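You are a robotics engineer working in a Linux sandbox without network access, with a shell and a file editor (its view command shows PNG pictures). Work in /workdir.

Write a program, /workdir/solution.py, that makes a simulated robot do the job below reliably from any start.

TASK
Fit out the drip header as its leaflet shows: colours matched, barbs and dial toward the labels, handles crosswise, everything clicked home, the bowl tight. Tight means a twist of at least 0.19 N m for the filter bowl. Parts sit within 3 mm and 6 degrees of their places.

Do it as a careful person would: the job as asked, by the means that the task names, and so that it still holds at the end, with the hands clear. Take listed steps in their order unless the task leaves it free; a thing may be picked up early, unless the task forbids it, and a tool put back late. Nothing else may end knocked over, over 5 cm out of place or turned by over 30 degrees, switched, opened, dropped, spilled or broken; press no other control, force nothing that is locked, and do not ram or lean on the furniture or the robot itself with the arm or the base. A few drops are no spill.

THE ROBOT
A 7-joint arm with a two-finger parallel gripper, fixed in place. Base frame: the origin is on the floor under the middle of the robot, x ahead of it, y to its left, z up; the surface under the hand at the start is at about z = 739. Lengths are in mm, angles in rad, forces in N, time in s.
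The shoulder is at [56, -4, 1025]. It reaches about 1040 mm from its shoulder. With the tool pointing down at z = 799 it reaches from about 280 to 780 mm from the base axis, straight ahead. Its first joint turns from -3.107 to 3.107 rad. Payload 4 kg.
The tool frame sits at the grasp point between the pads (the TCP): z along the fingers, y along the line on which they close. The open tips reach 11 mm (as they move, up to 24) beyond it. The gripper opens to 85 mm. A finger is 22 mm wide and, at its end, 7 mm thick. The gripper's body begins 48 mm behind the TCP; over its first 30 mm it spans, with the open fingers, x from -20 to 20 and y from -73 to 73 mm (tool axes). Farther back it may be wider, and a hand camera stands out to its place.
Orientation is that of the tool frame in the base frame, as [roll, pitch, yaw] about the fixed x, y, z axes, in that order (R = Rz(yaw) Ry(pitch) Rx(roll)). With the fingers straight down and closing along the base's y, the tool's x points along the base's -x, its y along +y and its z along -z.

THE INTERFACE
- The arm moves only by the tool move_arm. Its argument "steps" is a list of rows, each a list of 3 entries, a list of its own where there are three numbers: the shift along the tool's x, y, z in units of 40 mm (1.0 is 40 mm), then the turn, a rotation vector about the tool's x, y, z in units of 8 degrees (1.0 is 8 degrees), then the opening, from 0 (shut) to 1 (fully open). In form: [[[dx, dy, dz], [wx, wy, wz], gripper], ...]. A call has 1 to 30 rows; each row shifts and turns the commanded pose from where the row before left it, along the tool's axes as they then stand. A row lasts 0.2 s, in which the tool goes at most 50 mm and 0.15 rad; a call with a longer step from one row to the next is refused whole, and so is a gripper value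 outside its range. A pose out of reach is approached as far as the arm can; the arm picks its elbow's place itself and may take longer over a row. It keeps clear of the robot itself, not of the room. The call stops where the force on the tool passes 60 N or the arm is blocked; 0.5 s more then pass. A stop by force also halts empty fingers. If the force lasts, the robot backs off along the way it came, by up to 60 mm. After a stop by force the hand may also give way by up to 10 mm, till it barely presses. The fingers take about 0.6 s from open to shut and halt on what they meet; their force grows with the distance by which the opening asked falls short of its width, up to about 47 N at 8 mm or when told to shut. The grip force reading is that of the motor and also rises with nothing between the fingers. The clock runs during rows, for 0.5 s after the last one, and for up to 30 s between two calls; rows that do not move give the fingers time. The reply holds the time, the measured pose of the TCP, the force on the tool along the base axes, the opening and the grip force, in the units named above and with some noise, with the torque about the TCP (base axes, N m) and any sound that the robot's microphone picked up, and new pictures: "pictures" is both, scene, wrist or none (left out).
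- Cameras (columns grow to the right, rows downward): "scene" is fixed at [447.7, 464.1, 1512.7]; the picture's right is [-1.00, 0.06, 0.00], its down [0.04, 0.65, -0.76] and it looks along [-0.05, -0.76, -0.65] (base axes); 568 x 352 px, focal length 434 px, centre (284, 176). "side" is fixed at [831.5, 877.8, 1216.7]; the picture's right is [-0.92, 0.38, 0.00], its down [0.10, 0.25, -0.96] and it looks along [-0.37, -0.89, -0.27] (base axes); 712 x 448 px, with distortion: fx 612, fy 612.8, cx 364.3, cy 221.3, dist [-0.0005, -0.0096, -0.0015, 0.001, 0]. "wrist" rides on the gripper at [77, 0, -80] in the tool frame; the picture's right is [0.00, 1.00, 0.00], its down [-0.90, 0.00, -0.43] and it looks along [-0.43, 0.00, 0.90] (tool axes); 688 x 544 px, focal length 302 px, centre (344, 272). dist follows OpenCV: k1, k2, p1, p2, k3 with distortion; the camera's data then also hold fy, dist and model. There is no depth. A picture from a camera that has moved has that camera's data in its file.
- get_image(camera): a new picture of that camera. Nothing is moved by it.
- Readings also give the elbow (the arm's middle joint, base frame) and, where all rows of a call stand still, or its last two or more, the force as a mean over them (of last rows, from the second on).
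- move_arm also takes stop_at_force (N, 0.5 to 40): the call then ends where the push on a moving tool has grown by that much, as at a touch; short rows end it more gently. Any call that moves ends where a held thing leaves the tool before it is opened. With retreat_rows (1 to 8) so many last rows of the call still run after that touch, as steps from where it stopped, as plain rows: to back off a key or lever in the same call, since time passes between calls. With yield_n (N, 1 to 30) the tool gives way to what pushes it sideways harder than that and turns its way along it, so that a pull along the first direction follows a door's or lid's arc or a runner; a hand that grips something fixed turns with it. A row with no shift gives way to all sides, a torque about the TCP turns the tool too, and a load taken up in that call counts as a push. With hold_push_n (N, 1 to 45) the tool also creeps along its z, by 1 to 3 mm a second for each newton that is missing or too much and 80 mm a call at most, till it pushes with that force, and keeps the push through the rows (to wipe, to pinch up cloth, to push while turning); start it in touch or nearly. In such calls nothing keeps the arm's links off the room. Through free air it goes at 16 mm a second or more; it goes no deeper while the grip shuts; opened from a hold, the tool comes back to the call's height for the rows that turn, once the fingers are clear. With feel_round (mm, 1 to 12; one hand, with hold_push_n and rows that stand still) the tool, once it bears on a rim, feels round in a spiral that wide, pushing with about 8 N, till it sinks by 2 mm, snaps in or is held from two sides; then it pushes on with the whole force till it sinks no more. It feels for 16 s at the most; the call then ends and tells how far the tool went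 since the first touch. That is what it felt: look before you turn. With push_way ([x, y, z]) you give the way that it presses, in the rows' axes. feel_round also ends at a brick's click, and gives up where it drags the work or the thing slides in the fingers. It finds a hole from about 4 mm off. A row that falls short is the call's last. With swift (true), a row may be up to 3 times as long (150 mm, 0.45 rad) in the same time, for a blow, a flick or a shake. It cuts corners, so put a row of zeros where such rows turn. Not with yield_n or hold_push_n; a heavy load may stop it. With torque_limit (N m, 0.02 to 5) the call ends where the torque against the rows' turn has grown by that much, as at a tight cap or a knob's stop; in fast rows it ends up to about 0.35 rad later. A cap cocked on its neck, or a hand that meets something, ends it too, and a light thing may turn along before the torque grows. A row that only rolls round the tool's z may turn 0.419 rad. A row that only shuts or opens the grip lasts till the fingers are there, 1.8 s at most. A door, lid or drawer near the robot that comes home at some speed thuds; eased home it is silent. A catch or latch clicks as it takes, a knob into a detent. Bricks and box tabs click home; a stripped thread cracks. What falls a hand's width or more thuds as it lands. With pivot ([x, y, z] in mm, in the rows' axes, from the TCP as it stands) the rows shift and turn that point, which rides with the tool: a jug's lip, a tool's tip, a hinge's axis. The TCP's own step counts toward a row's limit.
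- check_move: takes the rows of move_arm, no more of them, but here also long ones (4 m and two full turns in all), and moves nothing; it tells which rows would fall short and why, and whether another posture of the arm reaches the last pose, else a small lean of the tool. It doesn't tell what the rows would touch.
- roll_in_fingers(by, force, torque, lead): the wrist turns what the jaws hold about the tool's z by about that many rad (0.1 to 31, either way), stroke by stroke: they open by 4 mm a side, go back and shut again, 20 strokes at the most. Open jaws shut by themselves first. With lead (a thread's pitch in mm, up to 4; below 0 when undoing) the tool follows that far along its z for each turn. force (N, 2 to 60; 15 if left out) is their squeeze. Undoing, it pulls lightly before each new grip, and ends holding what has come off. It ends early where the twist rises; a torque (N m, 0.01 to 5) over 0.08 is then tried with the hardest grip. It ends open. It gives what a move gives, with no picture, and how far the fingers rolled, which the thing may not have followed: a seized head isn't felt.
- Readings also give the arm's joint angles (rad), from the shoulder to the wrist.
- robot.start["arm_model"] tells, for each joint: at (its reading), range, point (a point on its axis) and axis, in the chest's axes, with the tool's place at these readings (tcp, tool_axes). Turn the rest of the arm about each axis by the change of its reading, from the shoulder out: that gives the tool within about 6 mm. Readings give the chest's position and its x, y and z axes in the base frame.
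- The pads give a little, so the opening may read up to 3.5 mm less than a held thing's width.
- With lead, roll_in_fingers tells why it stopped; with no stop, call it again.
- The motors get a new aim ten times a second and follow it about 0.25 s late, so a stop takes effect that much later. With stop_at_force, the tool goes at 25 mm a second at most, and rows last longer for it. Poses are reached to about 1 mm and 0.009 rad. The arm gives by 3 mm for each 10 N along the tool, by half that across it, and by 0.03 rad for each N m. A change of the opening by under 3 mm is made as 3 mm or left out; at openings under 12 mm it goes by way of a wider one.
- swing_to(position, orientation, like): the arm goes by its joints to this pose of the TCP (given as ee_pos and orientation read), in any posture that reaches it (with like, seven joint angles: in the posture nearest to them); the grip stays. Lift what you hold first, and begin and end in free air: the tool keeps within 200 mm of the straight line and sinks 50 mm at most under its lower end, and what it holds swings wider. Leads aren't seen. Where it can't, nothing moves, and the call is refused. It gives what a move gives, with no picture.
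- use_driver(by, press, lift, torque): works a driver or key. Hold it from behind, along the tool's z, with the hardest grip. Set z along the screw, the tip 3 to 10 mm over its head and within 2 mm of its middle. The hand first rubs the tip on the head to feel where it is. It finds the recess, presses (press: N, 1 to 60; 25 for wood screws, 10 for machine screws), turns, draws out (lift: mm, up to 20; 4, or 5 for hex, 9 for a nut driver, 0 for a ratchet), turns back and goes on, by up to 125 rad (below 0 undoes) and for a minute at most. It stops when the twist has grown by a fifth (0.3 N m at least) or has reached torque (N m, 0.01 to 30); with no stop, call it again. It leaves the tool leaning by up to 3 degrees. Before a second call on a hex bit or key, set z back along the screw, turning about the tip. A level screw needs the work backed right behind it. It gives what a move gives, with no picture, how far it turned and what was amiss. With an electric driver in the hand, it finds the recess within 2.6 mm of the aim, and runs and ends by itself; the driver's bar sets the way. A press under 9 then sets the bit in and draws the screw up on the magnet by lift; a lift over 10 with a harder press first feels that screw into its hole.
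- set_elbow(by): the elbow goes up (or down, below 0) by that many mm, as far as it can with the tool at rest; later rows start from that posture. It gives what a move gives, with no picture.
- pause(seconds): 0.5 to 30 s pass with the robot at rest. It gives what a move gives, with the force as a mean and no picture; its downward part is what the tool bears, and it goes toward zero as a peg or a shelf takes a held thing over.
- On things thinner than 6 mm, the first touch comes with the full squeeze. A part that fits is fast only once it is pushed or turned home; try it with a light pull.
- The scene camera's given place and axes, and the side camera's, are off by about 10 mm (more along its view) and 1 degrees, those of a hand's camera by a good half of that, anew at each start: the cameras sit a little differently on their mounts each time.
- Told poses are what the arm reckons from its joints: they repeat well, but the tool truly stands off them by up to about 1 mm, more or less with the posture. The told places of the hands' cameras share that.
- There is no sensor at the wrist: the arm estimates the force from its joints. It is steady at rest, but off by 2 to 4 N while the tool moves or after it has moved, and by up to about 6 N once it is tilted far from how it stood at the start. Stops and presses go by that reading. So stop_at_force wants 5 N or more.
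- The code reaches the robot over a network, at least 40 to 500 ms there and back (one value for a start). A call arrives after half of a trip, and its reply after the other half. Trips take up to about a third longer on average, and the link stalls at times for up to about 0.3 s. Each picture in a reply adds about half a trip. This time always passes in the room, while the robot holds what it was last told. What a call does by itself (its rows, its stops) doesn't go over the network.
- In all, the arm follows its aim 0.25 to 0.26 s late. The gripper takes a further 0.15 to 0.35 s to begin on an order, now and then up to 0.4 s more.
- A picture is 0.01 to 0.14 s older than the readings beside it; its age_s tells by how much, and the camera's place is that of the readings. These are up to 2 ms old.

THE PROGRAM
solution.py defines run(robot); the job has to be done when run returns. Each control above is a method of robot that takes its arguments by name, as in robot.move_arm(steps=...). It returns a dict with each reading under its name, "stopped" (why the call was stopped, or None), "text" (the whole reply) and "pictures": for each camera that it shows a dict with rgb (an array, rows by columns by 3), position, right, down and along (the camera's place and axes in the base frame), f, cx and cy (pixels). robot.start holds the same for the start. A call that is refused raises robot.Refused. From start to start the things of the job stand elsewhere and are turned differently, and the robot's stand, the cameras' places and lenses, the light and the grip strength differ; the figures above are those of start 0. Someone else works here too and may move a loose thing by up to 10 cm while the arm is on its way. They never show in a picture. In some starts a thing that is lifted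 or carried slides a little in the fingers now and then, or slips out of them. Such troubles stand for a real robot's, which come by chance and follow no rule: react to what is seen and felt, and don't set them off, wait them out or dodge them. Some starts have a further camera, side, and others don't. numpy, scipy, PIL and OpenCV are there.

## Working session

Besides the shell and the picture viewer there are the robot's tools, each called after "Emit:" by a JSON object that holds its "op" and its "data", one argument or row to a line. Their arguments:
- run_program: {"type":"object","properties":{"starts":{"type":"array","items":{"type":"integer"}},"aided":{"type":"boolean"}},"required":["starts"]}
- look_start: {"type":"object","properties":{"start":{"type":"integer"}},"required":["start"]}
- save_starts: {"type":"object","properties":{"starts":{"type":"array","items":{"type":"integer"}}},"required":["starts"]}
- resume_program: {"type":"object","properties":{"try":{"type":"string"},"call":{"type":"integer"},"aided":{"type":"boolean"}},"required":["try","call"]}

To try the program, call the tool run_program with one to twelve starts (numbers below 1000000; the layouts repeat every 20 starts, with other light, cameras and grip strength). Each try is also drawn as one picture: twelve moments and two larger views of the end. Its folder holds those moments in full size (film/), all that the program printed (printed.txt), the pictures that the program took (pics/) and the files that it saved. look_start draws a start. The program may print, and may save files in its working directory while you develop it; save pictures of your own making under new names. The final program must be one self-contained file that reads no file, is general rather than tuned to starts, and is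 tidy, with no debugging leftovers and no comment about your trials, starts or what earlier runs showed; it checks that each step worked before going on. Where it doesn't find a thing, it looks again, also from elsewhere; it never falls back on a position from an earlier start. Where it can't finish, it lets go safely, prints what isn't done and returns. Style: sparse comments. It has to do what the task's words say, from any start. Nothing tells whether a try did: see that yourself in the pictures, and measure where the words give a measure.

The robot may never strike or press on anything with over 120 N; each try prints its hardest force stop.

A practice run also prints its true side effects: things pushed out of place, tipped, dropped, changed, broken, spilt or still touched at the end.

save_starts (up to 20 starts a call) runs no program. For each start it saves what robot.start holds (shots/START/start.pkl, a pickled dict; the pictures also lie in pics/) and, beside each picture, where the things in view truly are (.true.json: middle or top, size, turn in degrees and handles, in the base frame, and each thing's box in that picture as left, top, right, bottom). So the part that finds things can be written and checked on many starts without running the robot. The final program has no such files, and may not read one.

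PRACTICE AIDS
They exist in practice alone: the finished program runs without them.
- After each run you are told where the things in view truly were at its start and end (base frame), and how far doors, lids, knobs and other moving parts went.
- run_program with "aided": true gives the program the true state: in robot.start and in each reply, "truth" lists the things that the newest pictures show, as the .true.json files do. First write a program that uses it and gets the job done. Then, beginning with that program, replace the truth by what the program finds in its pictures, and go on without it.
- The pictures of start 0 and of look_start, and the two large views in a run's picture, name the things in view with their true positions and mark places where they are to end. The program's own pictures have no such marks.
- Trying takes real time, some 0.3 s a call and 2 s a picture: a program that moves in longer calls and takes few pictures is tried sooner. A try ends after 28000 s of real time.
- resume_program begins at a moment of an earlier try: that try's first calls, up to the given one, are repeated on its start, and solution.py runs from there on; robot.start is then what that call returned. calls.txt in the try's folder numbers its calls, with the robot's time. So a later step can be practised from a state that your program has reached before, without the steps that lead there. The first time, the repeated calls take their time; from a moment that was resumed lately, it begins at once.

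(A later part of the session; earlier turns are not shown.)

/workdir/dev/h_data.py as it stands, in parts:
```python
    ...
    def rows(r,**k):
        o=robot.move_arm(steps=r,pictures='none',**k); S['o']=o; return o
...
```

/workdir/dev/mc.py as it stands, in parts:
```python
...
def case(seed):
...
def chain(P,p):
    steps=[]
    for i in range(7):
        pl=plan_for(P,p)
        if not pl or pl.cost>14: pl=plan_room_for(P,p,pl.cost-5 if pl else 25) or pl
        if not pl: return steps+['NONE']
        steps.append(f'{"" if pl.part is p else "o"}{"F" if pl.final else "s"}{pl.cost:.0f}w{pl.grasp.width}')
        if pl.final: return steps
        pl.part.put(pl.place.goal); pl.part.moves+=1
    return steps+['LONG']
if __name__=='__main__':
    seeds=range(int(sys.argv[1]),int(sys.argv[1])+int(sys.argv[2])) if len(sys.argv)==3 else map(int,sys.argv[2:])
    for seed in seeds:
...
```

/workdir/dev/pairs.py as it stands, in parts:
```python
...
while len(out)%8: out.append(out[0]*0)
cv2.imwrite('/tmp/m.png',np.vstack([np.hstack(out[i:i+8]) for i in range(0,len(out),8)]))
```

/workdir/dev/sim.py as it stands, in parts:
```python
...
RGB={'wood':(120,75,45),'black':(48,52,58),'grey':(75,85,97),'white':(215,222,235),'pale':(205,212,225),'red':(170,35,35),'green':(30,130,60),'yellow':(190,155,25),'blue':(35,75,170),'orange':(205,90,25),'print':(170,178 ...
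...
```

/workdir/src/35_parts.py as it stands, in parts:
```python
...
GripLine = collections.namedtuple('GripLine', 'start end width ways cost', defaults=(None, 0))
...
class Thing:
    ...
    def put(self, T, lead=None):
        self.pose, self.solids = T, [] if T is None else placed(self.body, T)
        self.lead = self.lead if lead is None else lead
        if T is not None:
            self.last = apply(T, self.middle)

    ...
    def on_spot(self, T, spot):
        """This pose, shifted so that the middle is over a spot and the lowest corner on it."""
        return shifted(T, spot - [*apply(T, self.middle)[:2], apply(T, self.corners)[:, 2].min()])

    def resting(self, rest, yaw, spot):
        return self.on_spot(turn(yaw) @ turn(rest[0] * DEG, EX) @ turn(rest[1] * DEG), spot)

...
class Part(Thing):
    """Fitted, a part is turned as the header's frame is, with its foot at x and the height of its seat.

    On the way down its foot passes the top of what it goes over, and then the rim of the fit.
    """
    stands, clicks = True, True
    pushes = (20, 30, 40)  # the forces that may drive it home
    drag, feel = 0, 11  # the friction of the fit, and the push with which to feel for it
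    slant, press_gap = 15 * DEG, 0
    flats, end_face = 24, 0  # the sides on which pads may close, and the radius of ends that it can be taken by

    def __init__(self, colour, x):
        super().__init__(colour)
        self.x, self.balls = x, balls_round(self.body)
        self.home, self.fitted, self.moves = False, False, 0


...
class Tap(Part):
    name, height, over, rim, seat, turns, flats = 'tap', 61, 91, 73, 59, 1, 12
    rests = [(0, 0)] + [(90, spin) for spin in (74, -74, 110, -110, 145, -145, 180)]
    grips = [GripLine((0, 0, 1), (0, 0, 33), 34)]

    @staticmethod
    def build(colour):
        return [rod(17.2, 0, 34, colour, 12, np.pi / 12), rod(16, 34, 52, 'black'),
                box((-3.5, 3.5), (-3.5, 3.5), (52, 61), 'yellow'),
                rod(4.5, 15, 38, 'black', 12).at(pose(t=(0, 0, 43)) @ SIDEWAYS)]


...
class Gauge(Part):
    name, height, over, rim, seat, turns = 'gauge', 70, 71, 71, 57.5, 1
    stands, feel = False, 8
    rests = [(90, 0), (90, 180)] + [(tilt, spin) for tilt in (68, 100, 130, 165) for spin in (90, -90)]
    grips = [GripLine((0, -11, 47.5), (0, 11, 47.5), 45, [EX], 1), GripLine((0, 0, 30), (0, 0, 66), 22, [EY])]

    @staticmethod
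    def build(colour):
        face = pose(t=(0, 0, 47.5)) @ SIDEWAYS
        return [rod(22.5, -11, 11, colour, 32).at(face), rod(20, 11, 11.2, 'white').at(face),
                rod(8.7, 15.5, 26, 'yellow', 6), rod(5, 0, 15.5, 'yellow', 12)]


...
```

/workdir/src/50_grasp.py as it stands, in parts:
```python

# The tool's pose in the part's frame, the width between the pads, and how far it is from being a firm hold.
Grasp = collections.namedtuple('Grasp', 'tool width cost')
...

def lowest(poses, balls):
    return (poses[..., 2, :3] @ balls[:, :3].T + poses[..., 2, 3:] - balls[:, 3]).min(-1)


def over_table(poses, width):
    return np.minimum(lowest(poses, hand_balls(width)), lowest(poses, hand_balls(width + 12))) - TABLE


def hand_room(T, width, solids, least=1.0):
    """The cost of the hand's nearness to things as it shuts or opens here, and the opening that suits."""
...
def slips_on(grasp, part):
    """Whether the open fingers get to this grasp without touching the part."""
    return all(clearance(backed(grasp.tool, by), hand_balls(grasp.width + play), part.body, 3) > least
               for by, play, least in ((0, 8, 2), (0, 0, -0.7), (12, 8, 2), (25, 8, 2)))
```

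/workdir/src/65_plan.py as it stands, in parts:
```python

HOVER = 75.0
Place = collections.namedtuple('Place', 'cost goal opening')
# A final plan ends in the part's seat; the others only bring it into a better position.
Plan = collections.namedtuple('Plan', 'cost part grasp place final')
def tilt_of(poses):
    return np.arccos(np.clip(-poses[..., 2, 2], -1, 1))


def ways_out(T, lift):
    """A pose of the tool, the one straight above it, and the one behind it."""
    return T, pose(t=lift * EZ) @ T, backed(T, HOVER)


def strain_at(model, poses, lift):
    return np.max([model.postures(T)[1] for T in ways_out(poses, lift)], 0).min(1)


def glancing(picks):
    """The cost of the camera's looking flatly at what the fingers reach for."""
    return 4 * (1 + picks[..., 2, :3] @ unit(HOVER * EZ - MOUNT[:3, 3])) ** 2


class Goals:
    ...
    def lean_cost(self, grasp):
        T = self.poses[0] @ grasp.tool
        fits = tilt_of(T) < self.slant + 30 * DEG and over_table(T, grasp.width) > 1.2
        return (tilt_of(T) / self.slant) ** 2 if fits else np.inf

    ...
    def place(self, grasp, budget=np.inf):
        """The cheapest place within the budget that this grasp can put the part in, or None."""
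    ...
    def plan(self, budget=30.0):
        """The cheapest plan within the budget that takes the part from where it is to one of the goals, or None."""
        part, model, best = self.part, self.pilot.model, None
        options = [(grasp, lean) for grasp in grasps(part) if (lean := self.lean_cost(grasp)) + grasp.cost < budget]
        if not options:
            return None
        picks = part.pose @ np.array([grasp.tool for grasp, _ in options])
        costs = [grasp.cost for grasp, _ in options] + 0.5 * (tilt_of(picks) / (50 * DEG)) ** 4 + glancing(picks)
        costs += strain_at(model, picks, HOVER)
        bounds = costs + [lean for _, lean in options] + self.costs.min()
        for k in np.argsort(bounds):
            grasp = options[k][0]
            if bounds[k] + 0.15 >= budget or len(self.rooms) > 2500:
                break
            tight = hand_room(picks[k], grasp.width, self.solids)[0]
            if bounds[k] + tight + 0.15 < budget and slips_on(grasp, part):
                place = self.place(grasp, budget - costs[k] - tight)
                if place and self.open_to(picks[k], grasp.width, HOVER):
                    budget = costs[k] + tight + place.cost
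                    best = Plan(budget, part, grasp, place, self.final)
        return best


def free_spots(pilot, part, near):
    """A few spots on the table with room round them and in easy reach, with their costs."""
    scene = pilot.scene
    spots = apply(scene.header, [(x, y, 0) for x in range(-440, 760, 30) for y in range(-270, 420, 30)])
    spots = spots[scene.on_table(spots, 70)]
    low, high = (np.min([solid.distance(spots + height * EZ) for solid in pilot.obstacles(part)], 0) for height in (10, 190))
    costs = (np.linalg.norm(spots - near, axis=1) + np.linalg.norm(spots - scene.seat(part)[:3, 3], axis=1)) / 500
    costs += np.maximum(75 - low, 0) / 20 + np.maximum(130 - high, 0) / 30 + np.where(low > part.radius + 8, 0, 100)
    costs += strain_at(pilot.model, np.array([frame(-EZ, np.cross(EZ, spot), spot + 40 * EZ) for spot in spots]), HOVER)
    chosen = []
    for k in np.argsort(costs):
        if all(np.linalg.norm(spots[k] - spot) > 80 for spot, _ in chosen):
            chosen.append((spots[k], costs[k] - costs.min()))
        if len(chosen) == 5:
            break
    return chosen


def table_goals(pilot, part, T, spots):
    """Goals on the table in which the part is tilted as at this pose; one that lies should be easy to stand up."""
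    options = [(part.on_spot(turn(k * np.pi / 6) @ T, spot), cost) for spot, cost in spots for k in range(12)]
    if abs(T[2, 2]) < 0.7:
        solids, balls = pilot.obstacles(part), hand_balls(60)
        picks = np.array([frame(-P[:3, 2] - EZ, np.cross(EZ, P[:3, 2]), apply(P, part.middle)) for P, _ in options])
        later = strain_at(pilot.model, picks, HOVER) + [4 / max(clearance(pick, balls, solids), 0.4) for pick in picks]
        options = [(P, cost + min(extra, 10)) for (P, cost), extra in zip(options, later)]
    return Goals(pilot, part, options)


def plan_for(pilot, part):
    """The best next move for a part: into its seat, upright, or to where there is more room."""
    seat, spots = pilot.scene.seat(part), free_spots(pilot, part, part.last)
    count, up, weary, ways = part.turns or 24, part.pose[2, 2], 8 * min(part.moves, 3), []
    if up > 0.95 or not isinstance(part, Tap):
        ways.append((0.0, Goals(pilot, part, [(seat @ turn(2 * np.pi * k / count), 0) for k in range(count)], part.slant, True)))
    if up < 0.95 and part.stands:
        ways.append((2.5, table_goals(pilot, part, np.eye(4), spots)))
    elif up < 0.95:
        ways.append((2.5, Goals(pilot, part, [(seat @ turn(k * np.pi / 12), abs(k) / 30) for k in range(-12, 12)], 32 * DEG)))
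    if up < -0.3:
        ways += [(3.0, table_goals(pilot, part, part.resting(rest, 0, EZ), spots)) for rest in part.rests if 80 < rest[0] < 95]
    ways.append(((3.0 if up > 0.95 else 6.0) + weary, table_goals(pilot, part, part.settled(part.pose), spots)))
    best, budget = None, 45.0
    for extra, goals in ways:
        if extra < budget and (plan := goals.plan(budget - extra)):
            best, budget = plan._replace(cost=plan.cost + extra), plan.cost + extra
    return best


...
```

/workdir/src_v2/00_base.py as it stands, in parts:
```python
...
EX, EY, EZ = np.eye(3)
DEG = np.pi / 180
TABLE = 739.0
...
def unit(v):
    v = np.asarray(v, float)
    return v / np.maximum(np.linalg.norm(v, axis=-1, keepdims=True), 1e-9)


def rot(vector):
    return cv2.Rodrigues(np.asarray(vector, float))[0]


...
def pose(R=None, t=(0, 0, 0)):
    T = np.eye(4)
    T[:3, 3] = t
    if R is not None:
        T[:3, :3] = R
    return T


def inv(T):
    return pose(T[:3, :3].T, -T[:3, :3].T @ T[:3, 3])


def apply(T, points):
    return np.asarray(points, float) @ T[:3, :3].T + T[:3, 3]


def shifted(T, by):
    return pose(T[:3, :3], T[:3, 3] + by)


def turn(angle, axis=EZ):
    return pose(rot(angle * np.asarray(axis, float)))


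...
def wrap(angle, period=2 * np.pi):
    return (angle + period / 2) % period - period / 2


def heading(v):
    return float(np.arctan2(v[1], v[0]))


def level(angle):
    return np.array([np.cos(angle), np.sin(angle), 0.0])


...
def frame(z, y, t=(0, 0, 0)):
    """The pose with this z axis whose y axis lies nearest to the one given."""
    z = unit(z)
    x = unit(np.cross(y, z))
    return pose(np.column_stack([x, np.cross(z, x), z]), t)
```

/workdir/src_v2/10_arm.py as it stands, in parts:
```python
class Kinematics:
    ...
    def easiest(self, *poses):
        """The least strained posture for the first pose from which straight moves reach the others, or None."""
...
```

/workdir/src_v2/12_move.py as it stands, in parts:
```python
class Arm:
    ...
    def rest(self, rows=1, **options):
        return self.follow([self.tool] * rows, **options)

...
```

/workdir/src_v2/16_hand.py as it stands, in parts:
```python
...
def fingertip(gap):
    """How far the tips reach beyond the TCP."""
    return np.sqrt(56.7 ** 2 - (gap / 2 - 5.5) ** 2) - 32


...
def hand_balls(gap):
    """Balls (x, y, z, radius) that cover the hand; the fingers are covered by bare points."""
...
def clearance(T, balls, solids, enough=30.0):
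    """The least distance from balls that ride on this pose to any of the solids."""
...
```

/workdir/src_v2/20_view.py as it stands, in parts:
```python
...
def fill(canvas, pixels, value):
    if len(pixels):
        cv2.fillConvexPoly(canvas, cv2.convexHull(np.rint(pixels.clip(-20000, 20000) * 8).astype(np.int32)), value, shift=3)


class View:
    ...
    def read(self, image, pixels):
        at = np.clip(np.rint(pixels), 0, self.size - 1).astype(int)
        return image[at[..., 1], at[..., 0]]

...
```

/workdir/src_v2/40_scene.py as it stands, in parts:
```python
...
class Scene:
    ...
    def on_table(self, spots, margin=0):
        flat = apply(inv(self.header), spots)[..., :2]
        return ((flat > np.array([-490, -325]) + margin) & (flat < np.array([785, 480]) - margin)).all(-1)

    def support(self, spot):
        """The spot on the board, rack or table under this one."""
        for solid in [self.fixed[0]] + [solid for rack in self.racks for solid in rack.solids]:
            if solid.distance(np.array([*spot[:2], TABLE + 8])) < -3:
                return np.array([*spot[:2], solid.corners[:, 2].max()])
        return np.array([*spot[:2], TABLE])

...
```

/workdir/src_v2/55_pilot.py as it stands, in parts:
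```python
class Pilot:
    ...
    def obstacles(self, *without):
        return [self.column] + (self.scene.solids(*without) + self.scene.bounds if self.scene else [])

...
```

```bash
cd /workdir && python3 - <<'E'
def sub(f,a,b,n=1):
    s=open(f).read(); assert s.count(a)>=1,(f,a); open(f,'w').write(s.replace(a,b) if n==0 else s.replace(a,b,n))
f='src/50_grasp.py'
s=open(f).read(); a=s.index("# The tool's pose in the part"); b=s.index('def lowest')
s=s[:a]+'''# The tool's pose in the frame of the part as it is held and as it lies, the width between the pads, and how far it is
# from being a firm hold.
Grasp = collections.namedtuple('Grasp', 'tool approach width cost')
PLAYS = (18, 12, 8, 5)


def backed(T, by):
    return T @ pose(t=(0, 0, -by))


def holds_on(line, closing, way_in, middle):
    """The tool's poses for holding a grip line from one direction, with their costs."""
    points, R, tip = np.linspace(line.start, line.end, 65), frame(way_in, closing)[:3, :3], fingertip(line.width)
    length = np.linalg.norm(points[-1] - points[0])
    slant = abs((points[-1] - points[0]) @ way_in) / length
    anchors = points[np.linspace(0, 64, min(int(length / 4) + 1, 11) if slant > 0.3 else 3).astype(int)]
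    depths = np.array((0,) if slant > 0.99 else (-2, 2, 6, 11))
    spots = (anchors[:, None] - way_in * (tip - depths)[:, None]).reshape(-1, 3)
    local = (points - spots[:, None]) @ R
    touch = (np.abs(local[..., 0]) < 11.2) & (local[..., 2] < tip + 0.1) & (local[..., 2] > tip - 37)
    count = np.maximum(touch.sum(1), 1)
    aside, lever = (local[..., 0] * touch).sum(1) / count, np.linalg.norm(touch @ points / count[:, None] - middle, axis=1)
    contact = count * length / 65
    costs = line.cost + 12 / contact + (aside / 8) ** 2 + (lever / 60) ** 2
    return [(pose(R, spots[k]), costs[k]) for k in np.flatnonzero(contact > 7)]


def grasps(part):
    """The ways to take hold of a part as it lies."""
    up, lines, found = part.pose[2, :3], list(part.grips), []
    upright, across = abs(up[2]) > 0.95, unit(np.cross(EZ, up))
    if upright:
        round_about = [level(2 * np.pi * k / part.flats) for k in range(part.flats // 2)]
    else:
        round_about = [level(heading(across) + k * 15 * DEG) for k in range(-3, 4)]
    if part.end_face and not upright:
        lines.append(GripLine(part.middle - part.end_face * across, part.middle + part.end_face * across, part.height, [EZ], 2))
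    for line in lines:
        along = unit(np.subtract(line.end, line.start))
        for closing in [sign * way for way in line.ways or round_about for sign in (-1, 1) if abs(way @ up) < 0.75]:
            rise = np.arcsin(closing @ up)  # level pads square up a flat side that leans a little
            skew = turn(rise if line.ways and abs(rise) < 0.25 else 0, unit(np.cross(up, closing)))
            skew = pose(t=part.middle) @ skew @ pose(t=-part.middle)
            for lean in np.arange(-180, 180, 15 if upright else 7.5) * DEG:
                way_in = np.cross(closing, along) * np.sin(lean) - along * np.cos(lean)
                if way_in @ up < -0.4:
                    found += [Grasp(T, skew @ T, line.width, cost + 4 * rise ** 2)
                              for T, cost in holds_on(line, closing, way_in, part.middle)]
    return found


'''+s[b:]
s=s.replace("clearance(backed(grasp.tool, by)","clearance(backed(grasp.approach, by)").replace("((0, 8, 2), (0, 0, -0.7), (12, 8, 2), (25, 8, 2))","((0, 8, 2), (0, 1, -0.7), (12, 8, 2), (25, 8, 2))")
open(f,'w').write(s)
f='src/65_plan.py'
sub(f,"np.array([grasp.tool for grasp, _ in options])","np.array([grasp.approach for grasp, _ in options])")
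sub(f,"for rest in part.rests if 80 < rest[0] < 95]","for rest in part.lays]")
f='src/35_parts.py'
sub(f,'''    flats, end_face = 24, 0''','''    lays = [(90, 0)]  # how it may be laid down on its side
    flats, end_face = 24, 0''')
sub(f,'''    grips = [GripLine((0, 0, 1), (0, 0, 33), 34)]
''','''    lays = [(90, spin) for spin in (180, 74, -74)]
    grips = [GripLine((0, 0, 1), (0, 0, 33), 34)]
''')
sub(f,'''    grips = [GripLine((0, -11, 47.5), (0, 11, 47.5), 45, [EX], 1), GripLine((0, 0, 30), (0, 0, 66), 22, [EY])]
''','''    lays = [(90, 0), (68, 90), (68, -90)]
    grips = [GripLine((0, 0, 30), (0, 0, 66), 22, [EY]),
             GripLine((0, -11, 47.5), (0, 11, 47.5), 45, [rot(k * 25 * DEG * EY) @ EX for k in range(-2, 3)], 1)]
''')
f='src/65_plan.py'
sub(f,'''    if up < -0.3:
        ways += [(3.0, table_goals(pilot, part, part.resting(rest, 0, EZ), spots)) for rest in part.lays]
''','''    if up < 0.95:
        ways += [(3.0 if up < -0.3 else 6.0 + weary, table_goals(pilot, part, part.resting(rest, 0, EZ), spots)) for rest in part.lays]
''')
E
cat > dev/mcs.sh <<'E'
#!/bin/bash
export OMP_NUM_THREADS=1; cd /workdir
timeout 570 python3 dev/mc.py 0 ${1:-150} > /tmp/mc0.txt 2>&1 &
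timeout 570 python3 dev/mc.py 1000 ${1:-150} > /tmp/mc1.txt 2>&1; wait
cat /tmp/mc0.txt /tmp/mc1.txt > /tmp/mc.txt; wc -l < /tmp/mc.txt; grep -cE 'NONE|LONG|Error' /tmp/mc.txt; grep -E 'NONE|LONG|Error' /tmp/mc.txt | sed -E 's/ s2.*LONG/ LONG/; s/ +/ /g; s/(red|green|blue|yellow) //; s/\.//g' | sort -k3,3 | head -${2:-40}
E
chmod +x dev/mcs.sh; dev/mcs.sh 150
```

```text
300
47
1004 L32 cartridge hdr[177 -89 7] r415 up00 NONE cpu4
1021 L10 cartridge hdr[200 -90 7] r504 up00 NONE cpu6
1038 L24 cartridge hdr[214 54 7] r510 up00 NONE cpu4
1078 L37 cartridge hdr[331 268 7] r727 up00 NONE cpu1
1088 L6 cartridge hdr[175 -36 22] r418 up00 NONE cpu4
72 L39 cartridge hdr[313 -27 22] r431 up00 NONE cpu4
104 L31 gauge hdr[ 71 -41 26] r481 up00 NONE cpu2
100 L35 handle hdr[335 -55 24] r407 up-10 s10w40 s15w16 LONG cpu2
1010 L31 handle hdr[254 -53 24] r454 up10 NONE cpu2
1014 L29 handle hdr[223 105 8] r636 up00 s8w40 s16w40 LONG cpu2
1025 L32 handle hdr[498 85 9] r683 up-10 s7w16 s15w16 LONG cpu2
1039 L27 handle hdr[444 41 9] r609 up-10 s7w16 s15w16 LONG cpu4
1049 L38 handle hdr[302 -72 24] r386 up-10 s8w16 s15w16 LONG cpu2
1085 L28 handle hdr[229 -72 24] r402 up-10 s8w16 s15w16 LONG cpu2
11 L6 handle hdr[111 -94 9] r370 up-10 NONE cpu0
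110 L29 handle hdr[ 381 -162 9] r450 up-10 s7w16 s15w16 LONG cpu2
1110 L32 handle hdr[135 71 9] r574 up-10 s8w40 s15w16 LONG cpu1
1122 L35 handle hdr[ 13 -73 24] r447 up-10 s8w16 s15w16 LONG cpu1
1127 L6 handle hdr[311 105 9] r569 up-10 s7w16 s15w16 LONG cpu1
1128 L29 handle hdr[ 355 -172 9] r426 up-10 s8w40 s15w16 LONG cpu3
1138 L23 handle hdr[ 337 -119 8] r487 up-10 s7w16 s15w16 LONG cpu2
1148 L0 handle hdr[147 122 9] r645 up-10 s7w16 s15w16 LONG cpu2
125 L24 handle hdr[ 268 -153 9] r322 up-10 s7w16 s15w16 LONG cpu3
131 L24 handle hdr[346 -42 24] r455 up-10 s11w16 s15w16 LONG cpu2
134 L35 handle hdr[ 354 -127 9] r343 up-10 s7w16 s15w16 LONG cpu1
20 L37 handle hdr[338 68 8] r529 up00 NONE cpu1
21 L21 handle hdr[401 95 9] r603 up-10 s7w16 s15w16 LONG cpu2
29 L38 handle hdr[290 38 24] r496 up10 NONE cpu0
33 L37 handle hdr[323 104 8] r563 up-10 s8w16 s15w16 LONG cpu3
4 L32 handle hdr[293 33 24] r554 up-10 NONE cpu0
42 L5 handle hdr[221 126 9] r646 up-10 s7w16 s15w16 LONG cpu2
45 L38 handle hdr[384 -64 8] r392 up-10 s8w40 s15w16 LONG cpu2
49 L0 handle hdr[436 21 8] r588 up00 s8w40 s16w40 LONG cpu2
54 L21 handle hdr[ 85 -28 23] r429 up00 NONE cpu0
57 L5 handle hdr[130 61 8] r586 up00 NONE cpu0
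64 L27 handle hdr[516 -20 9] r588 up-10 s9w40 s15w16 LONG cpu2
65 L10 handle hdr[588 97 9] r552 up-10 s7w16 s15w16 LONG cpu2
71 L38 handle hdr[282 -41 23] r419 up00 NONE cpu0
74 L13 handle hdr[374 -88 8] r421 up-10 s9w16 s15w16 LONG cpu2
77 L5 handle hdr[536 93 9] r696 up-10 s7w16 s15w16 LONG cpu1
```

```bash
cd /workdir && sed -i 's|min(int(length / 4) + 1, 11) if slant|min(int(length / 2) + 1, 11) if slant|; s|np.flatnonzero(contact > 7)|np.flatnonzero(contact > 4.5)|' src/50_grasp.py && dev/mcs.sh 150 30; cat > dev/mcv.py <<'E'
# mcv.py seeds... : top views of Monte Carlo cases
exec(open('/workdir/dev/mc.py').read().split("if __name__=='__main__':\n    seeds")[0])
ims=[]
for seed in map(int,sys.argv[1:]):
    n,P,p=case(seed); im=np.full((260,260,3),200,np.uint8); I=inv(P.scene.header); c=apply(I,p.last)
    for so in sorted(P.obstacles(),key=lambda s:s.corners[:,2].max()): fill(im,(apply(I,so.corners)[:,:2]-c[:2])*[1.4,-1.4]+130,RGB[so.colour][::-1])
    for so in p.solids: cv2.polylines(im,[cv2.convexHull(((apply(I,so.corners)[:,:2]-c[:2])*[1.4,-1.4]+130).astype(np.int32))],True,(255,0,255))
    cv2.putText(im,str(seed),(4,14),0,.5,(0,0,0)); im[:2]=0; im[:,:2]=0; ims.append(im)
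while len(ims)%6: ims.append(ims[0]*0)
cv2.imwrite('/tmp/m.png',np.vstack([np.hstack(ims[i:i+6]) for i in range(0,len(ims),6)]))
E
python3 dev/mcv.py $(grep -E 'NONE|LONG' /tmp/mc.txt | cut -d' ' -f1 | head -24)
```

```text
300
25
1004 L32 cartridge hdr[177 -89 7] r415 up00 NONE cpu5
1021 L10 cartridge hdr[200 -90 7] r504 up00 NONE cpu5
1038 L24 cartridge hdr[214 54 7] r510 up00 NONE cpu4
1078 L37 cartridge hdr[331 268 7] r727 up00 NONE cpu1
1088 L6 cartridge hdr[175 -36 22] r418 up00 NONE cpu4
72 L39 cartridge hdr[313 -27 22] r431 up00 NONE cpu7
104 L31 gauge hdr[ 71 -41 26] r481 up00 NONE cpu3
1010 L31 handle hdr[254 -53 24] r454 up10 NONE cpu4
1025 L32 handle hdr[498 85 9] r683 up-10 s7w16 s15w16 LONG cpu2
1049 L38 handle hdr[302 -72 24] r386 up-10 s8w16 s15w16 LONG cpu2
11 L6 handle hdr[111 -94 9] r370 up-10 NONE cpu0
110 L29 handle hdr[ 381 -162 9] r450 up-10 s7w16 s15w16 LONG cpu2
1110 L32 handle hdr[135 71 9] r574 up-10 s8w40 s15w16 LONG cpu2
1128 L29 handle hdr[ 355 -172 9] r426 up-10 s8w40 s15w16 LONG cpu3
1148 L0 handle hdr[147 122 9] r645 up-10 s7w16 s15w16 LONG cpu2
20 L37 handle hdr[338 68 8] r529 up00 NONE cpu1
29 L38 handle hdr[290 38 24] r496 up10 NONE cpu1
4 L32 handle hdr[293 33 24] r554 up-10 NONE cpu0
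54 L21 handle hdr[ 85 -28 23] r429 up00 NONE cpu1
57 L5 handle hdr[130 61 8] r586 up00 NONE cpu1
71 L38 handle hdr[282 -41 23] r419 up00 NONE cpu1
1114 L10 spine hdr[-109 13 8] r807 up00 NONE cpu1
1137 L36 spine hdr[-75 -8 8] r630 up00 NONE cpu2
1002 L29 tap hdr[686 101 17] r848 up00 NONE cpu2
36 L23 tap hdr[279 -41 32] r544 up00 NONE cpu4
```

View /tmp/m.png

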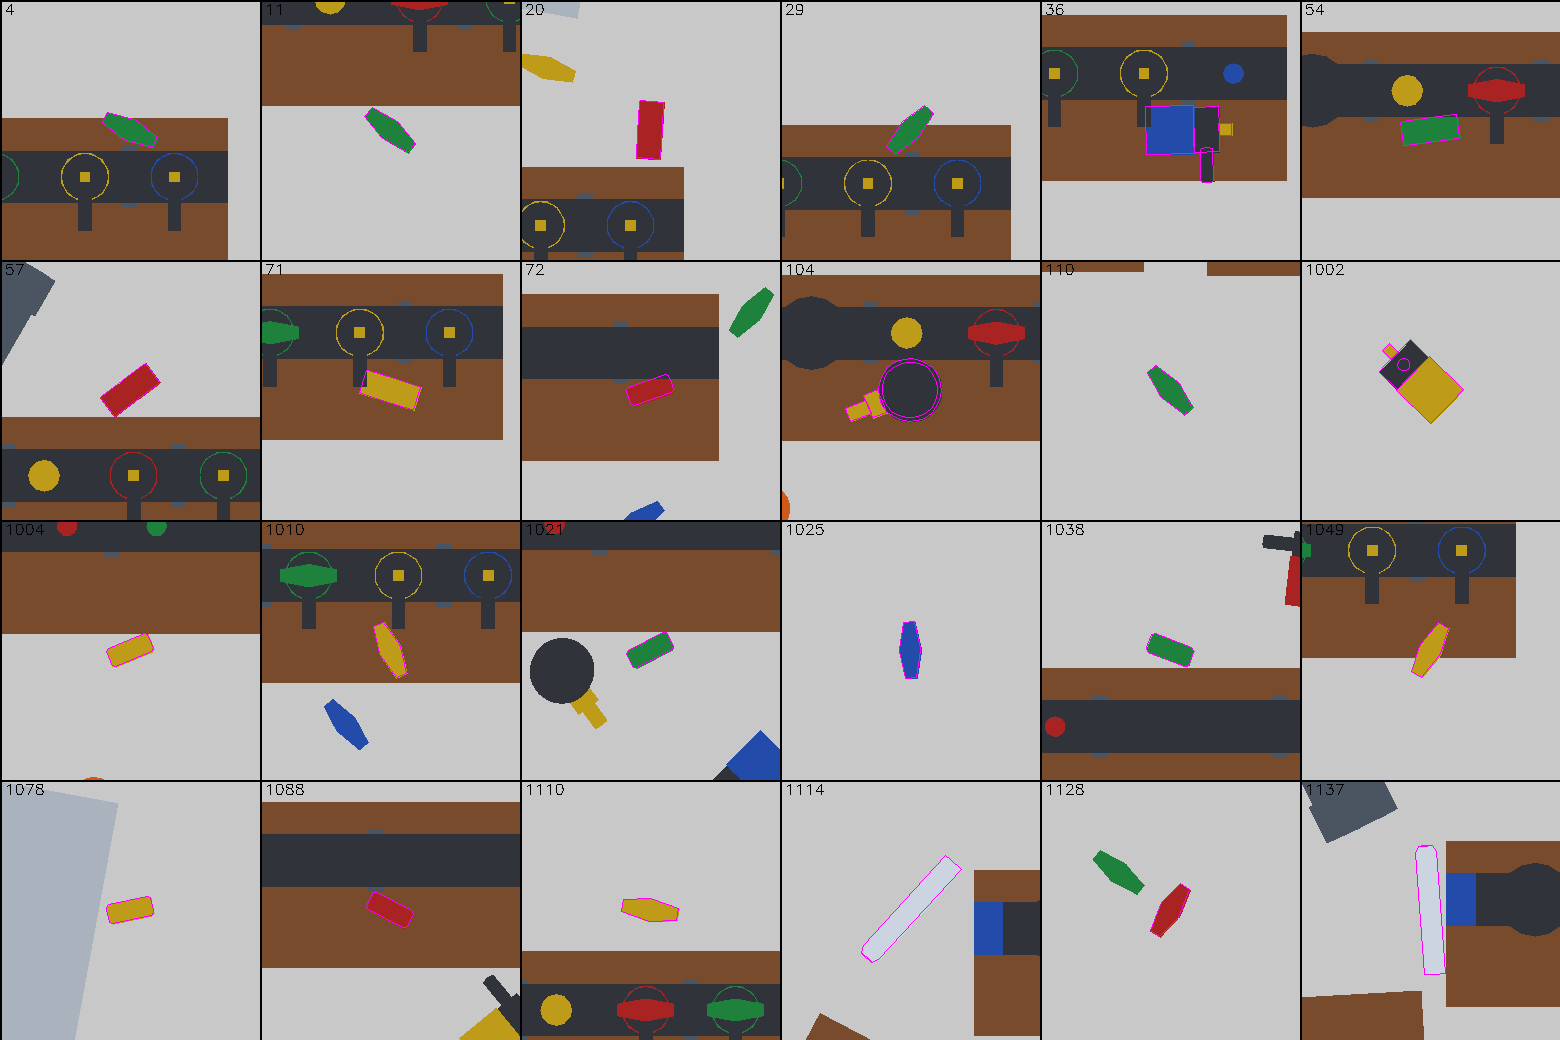

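```bash
cd /workdir && python3 - <<'E'
def sub(f,a,b,n=1):
    s=open(f).read(); assert s.count(a)>=1,(f,a); open(f,'w').write(s.replace(a,b) if n==0 else s.replace(a,b,n))
f='src/65_plan.py'
sub(f,'''    """Goals on the table in which the part is tilted as at this pose; one that lies should be easy to stand up."""''','''    """Goals on the table in which the part is tilted as at this pose, and from which it is easy to turn upright."""''')
sub(f,'''    if abs(T[2, 2]) < 0.7:
        solids, balls = pilot.obstacles(part), hand_balls(60)
        picks = np.array([frame(-P[:3, 2] - EZ, np.cross(EZ, P[:3, 2]), apply(P, part.middle)) for P, _ in options])
''','''    if T[2, 2] < 0.7:
        solids, balls, k = pilot.obstacles(part), hand_balls(60), 2 if T[2, 2] > -0.7 else 1
        picks = np.array([frame(-P[:3, k] - EZ, np.cross(EZ, P[:3, k]), apply(P, part.middle)) for P, _ in options])
''')
open(f,'a').write('''

def plan_sweep(pilot, part):
    """Where the shut fingertips start, and the way they go, to push a cramped part into the open; or None."""
    solids, balls, floor = pilot.obstacles(part), hand_balls(0), apply(part.pose, part.corners)[:, 2].min()
    walls = [solid for solid in solids if solid.corners[:, 2].max() > floor + 4]

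    def room(by):
        return clearance(shifted(part.pose, by), part.balls, walls, 40)

    def free(T, among):
        return clearance(T, balls, among, 5) > 1.5

    ways = [(room(STROKE * way), way) for way in map(level, np.arange(24) * np.pi / 12)
            if min(room(far * way) for far in (5, 12, 22, STROKE)) > min(room(0), 0) - 1
            and pilot.scene.on_table(part.last + 2 * STROKE * way, 30)]
    leans = [-EZ] + [np.sin(tilt) * level(k * np.pi / 4) - np.cos(tilt) * EZ for tilt in (0.3, 0.6, 0.9) for k in range(8)]
    tools = np.array([backed(frame(lean, level(k * np.pi / 6), part.last), fingertip(0)) for lean in leans for k in range(12)])
    tools[:, 2, 3] += floor + 2.5 - lowest(tools, balls)
    costs = strain_at(pilot.model, tools, HOVER) + (tilt_of(tools) / 0.6) ** 2
    options = [(cost + abs(aside) * 3 - gain / 5, T, way, aside) for cost, T in zip(costs, tools) if cost < 8
               for gain, way in ways for aside in (0, 0.35, -0.35) if gain > room(0) + 3]
    for _, T, way, aside in sorted(options, key=lambda option: option[0]):
        T = shifted(T, aside * part.radius * np.cross(EZ, way))
        if not free(T, solids) or free(T, part.solids):
            continue
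        while not free(shifted(T, way), part.solids):
            T = shifted(T, -2 * way)
        if (all(free(shifted(T, far * way), solids) for far in (0, 20, STROKE))
                and all(free(backed(T, by), solids + part.solids) for by in (8, 20, 40, HOVER))
                and pilot.model.easiest(*ways_out(T, HOVER), shifted(T, STROKE * way)) is not None):
            return T, STROKE * way
    return None
''')
sub(f,"HOVER = 75.0\n","HOVER = 75.0\nSTROKE = 36.0\n")
sub(f,"    options = [(cost + abs(aside) * 3 - gain / 5, T, way, aside) for cost, T in zip(costs, tools) if cost < 8\n               for gain, way in ways for aside in (0, 0.35, -0.35) if gain > room(0) + 3]","    options = [(cost + abs(aside) * 3 - gain / 5, T, way, aside) for cost, T in zip(costs, tools) if cost < 8\n               for gain, way in ways for aside in (0, 0.35, -0.35) if gain > 3]")
sub(f,"[(room(STROKE * way), way) for","[(room(STROKE * way) - room(0), way) for")
f='dev/mc.py'
sub(f,"        if not pl: return steps+['NONE']\n","""        if not pl:
            sw=plan_sweep(P,p)
            if not sw: return steps+['NONE']
            steps.append(f'sweep{tilt_of(sw[0])/DEG:.0f}'); p.put(p.on_spot(p.pose,P.scene.support(p.last+sw[1]*.8))); continue
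""")
E
export OMP_NUM_THREADS=1; A=$(grep -E 'NONE|LONG' /tmp/mc0.txt | cut -d' ' -f1); B=$(grep -E 'NONE|LONG' /tmp/mc1.txt | cut -d' ' -f1); (python3 dev/mc.py x $A > /tmp/a.txt 2>&1 &  python3 dev/mc.py x $B > /tmp/b.txt 2>&1; wait); cat /tmp/a.txt /tmp/b.txt | sed -E 's/ +/ /g; s/(red|green|blue|yellow) //; s/\.//g' | sort -k3,3
```

```text
1004 L32 cartridge hdr[177 -89 7] r415 up00 sweep52 s6w14 F2w14 cpu14
1021 L10 cartridge hdr[200 -90 7] r504 up00 NONE cpu12
1038 L24 cartridge hdr[214 54 7] r510 up00 sweep34 s11w32 s6w14 F2w14 cpu16
1078 L37 cartridge hdr[331 268 7] r727 up00 sweep52 sweep17 s12w32 s6w14 F2w14 cpu9
1088 L6 cartridge hdr[175 -36 22] r418 up00 sweep17 s8w14 F2w14 cpu15
72 L39 cartridge hdr[313 -27 22] r431 up00 NONE cpu11
104 L31 gauge hdr[ 71 -41 26] r481 up00 sweep17 s9w45 s7w45 F1w22 cpu16
1010 L31 handle hdr[254 -53 24] r454 up10 sweep34 NONE cpu7
1025 L32 handle hdr[498 85 9] r683 up-10 s7w16 s15w16 s23w16 s31w16 s31w16 s31w16 s31w16 LONG cpu2
1049 L38 handle hdr[302 -72 24] r386 up-10 s9w16 s9w40 s8w40 F2w16 cpu1
11 L6 handle hdr[111 -94 9] r370 up-10 sweep0 s10w16 s9w40 s8w40 F2w16 cpu10
110 L29 handle hdr[ 381 -162 9] r450 up-10 s7w16 s15w16 s23w16 s31w16 s31w16 s31w16 s31w16 LONG cpu2
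1110 L32 handle hdr[135 71 9] r574 up-10 s9w40 s15w16 s23w16 s31w16 s31w16 s31w16 s31w16 LONG cpu2
1128 L29 handle hdr[ 355 -172 9] r426 up-10 s9w40 s15w16 s23w16 s31w16 s31w16 s31w16 s31w16 LONG cpu4
1148 L0 handle hdr[147 122 9] r645 up-10 s7w16 s15w16 s23w16 s31w16 s31w16 s31w16 s31w16 LONG cpu2
20 L37 handle hdr[338 68 8] r529 up00 sweep17 s8w40 F2w16 cpu4
29 L38 handle hdr[290 38 24] r496 up10 sweep17 NONE cpu9
4 L32 handle hdr[293 33 24] r554 up-10 sweep17 NONE cpu9
54 L21 handle hdr[ 85 -28 23] r429 up00 sweep52 sweep17 s10w40 s8w40 F2w16 cpu14
57 L5 handle hdr[130 61 8] r586 up00 sweep17 s10w40 s8w40 F2w16 cpu6
71 L38 handle hdr[282 -41 23] r419 up00 sweep34 s11w40 s9w40 F2w16 cpu6
1114 L10 spine hdr[-109 13 8] r807 up00 sweep34 sweep34 NONE cpu4
1137 L36 spine hdr[-75 -8 8] r630 up00 NONE cpu2
1002 L29 tap hdr[686 101 17] r848 up00 NONE cpu2
36 L23 tap hdr[279 -41 32] r544 up00 sweep34 s5w34 F1w34 cpu9
```

```bash
cd /workdir && cat > /tmp/a.py <<'E'
exec(open('/workdir/dev/mc.py').read().split("if __name__=='__main__':\n    seeds")[0])
for seed in (110,1148,1049):
    n,P,p=case(seed); pl=plan_for(P,p); p.put(pl.place.goal); spots=free_spots(P,p,p.last)
    G=table_goals(P,p,p.resting(p.lays[0],0,EZ),spots); rows=[]
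    for g in grasps(p):
        if g.width<30: continue
        pk=p.pose@g.approach; l=G.lean_cost(g)
        if np.isfinite(l) and over_table(pk,40)>0: rows.append((round(tilt_of(pk)/DEG),round(over_table(pk,40),1),round(g.cost,1),round(l,1),round(float(glancing(pk)),1),round(float(strain_at(P.model,pk[None],HOVER)[0]),1),round(hand_room(pk,40,G.solids)[0],1),slips_on(g,p)))
    print(seed,p.pose[2,3]-TABLE,len(rows),[tuple(map(float,r)) for r in rows[:8]])
E
OMP_NUM_THREADS=1 python3 /tmp/a.py
```

```text
110 16.74395519199288 0 []
1148 16.54910971851791 0 []
1049 17.03361557792016 5 [(45.0, 2.2, 3.3, 0.6, 1.9, 0.0, 0.2, 1.0), (45.0, 0.0, 2.9, 0.6, 1.9, 0.0, inf, 1.0), (60.0, 0.0, 4.0, 0.2, 0.1, 1.3, inf, 1.0), (45.0, 2.2, 3.3, 0.6, 0.0, 0.1, 0.2, 1.0), (45.0, 0.0, 2.9, 0.6, 0.0, 0.1, inf, 1.0)]
```

```bash
cd /workdir && python3 - <<'E'
def sub(f,a,b,n=1):
    s=open(f).read(); assert s.count(a)>=1,(f,a); open(f,'w').write(s.replace(a,b) if n==0 else s.replace(a,b,n))
sub('src/50_grasp.py',"(-2, 2, 6, 11)","(-3, 2, 6, 11)")
sub('src/65_plan.py',"    spots = spots[scene.on_table(spots, 70)]\n","    spots = spots[scene.on_table(spots, 70)] * [1, 1, 0] + TABLE * EZ\n")
E
cat > /tmp/a.py <<'E'
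exec(open('/workdir/dev/mc.py').read().split("if __name__=='__main__':\n    seeds")[0])
for seed in (1010,29,4,72,1021):
    n,P,p=case(seed)
    sw=plan_sweep(P,p)
    if sw: p.put(p.on_spot(p.pose,P.scene.support(p.last+sw[1]*.8)))
    solids=P.obstacles(p); floor=apply(p.pose,p.corners)[:,2].min(); walls=[s for s in solids if s.corners[:,2].max()>floor+4]
    room=lambda by: clearance(shifted(p.pose,by),p.balls,walls,40)
    hy=heading(P.scene.header[:3,0])
    print(seed,apply(inv(P.scene.header),p.last).round(),round(room(0),1),[(round(wrap(a-hy)/DEG),round(min(room(f*level(a)) for f in (5,12,22,36))),round(room(36*level(a)))) for a in np.arange(12)*np.pi/6])
E
OMP_NUM_THREADS=1 python3 /tmp/a.py
```

```text
1010 [234. -74.   9.] -10.5 [(90, -14, -14), (120, -14, -14), (150, -14, -14), (-180, -10, -10), (-150, -8, -4), (-120, -10, -10), (-90, -7, -7), (-60, -6, 9), (-30, -8, 0), (0, -10, -10), (30, -14, -14), (60, -14, -14)]
29 [265.  52.   8.] 0.0 [(90, 0, 29), (120, 0, 24), (150, 0, 11), (180, 0, 0), (-150, -14, -14), (-120, -14, -14), (-90, -14, -14), (-60, -14, -14), (-30, -14, -14), (0, 0, 0), (30, 0, 11), (60, 0, 24)]
4 [320.  41.   9.] -8.7 [(90, -4, 22), (120, -4, 18), (150, -6, 4), (-180, -9, -9), (-150, -14, -14), (-120, -14, -14), (-90, -14, -14), (-60, -14, -14), (-30, -14, -14), (0, -9, -9), (30, -6, 5), (60, -4, 18)]
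72 [313. -27.  22.] 0.8 [(90, -12, -11), (120, -11, -11), (150, -11, -11), (180, -4, -4), (-150, 3, 12), (-120, 5, 25), (-90, 5, 30), (-60, 5, 31), (-30, 3, 18), (0, 1, 1), (30, -9, -9), (60, -11, -11)]
1021 [200. -90.   7.] 1.1 [(90, -14, -14), (120, -14, -14), (150, -11, -11), (180, -8, -8), (-150, -5, -5), (-120, 3, 3), (-90, 6, 16), (-60, 5, 32), (-30, 4, 19), (0, 1, 1), (30, -11, -11), (60, -14, -14)]
```

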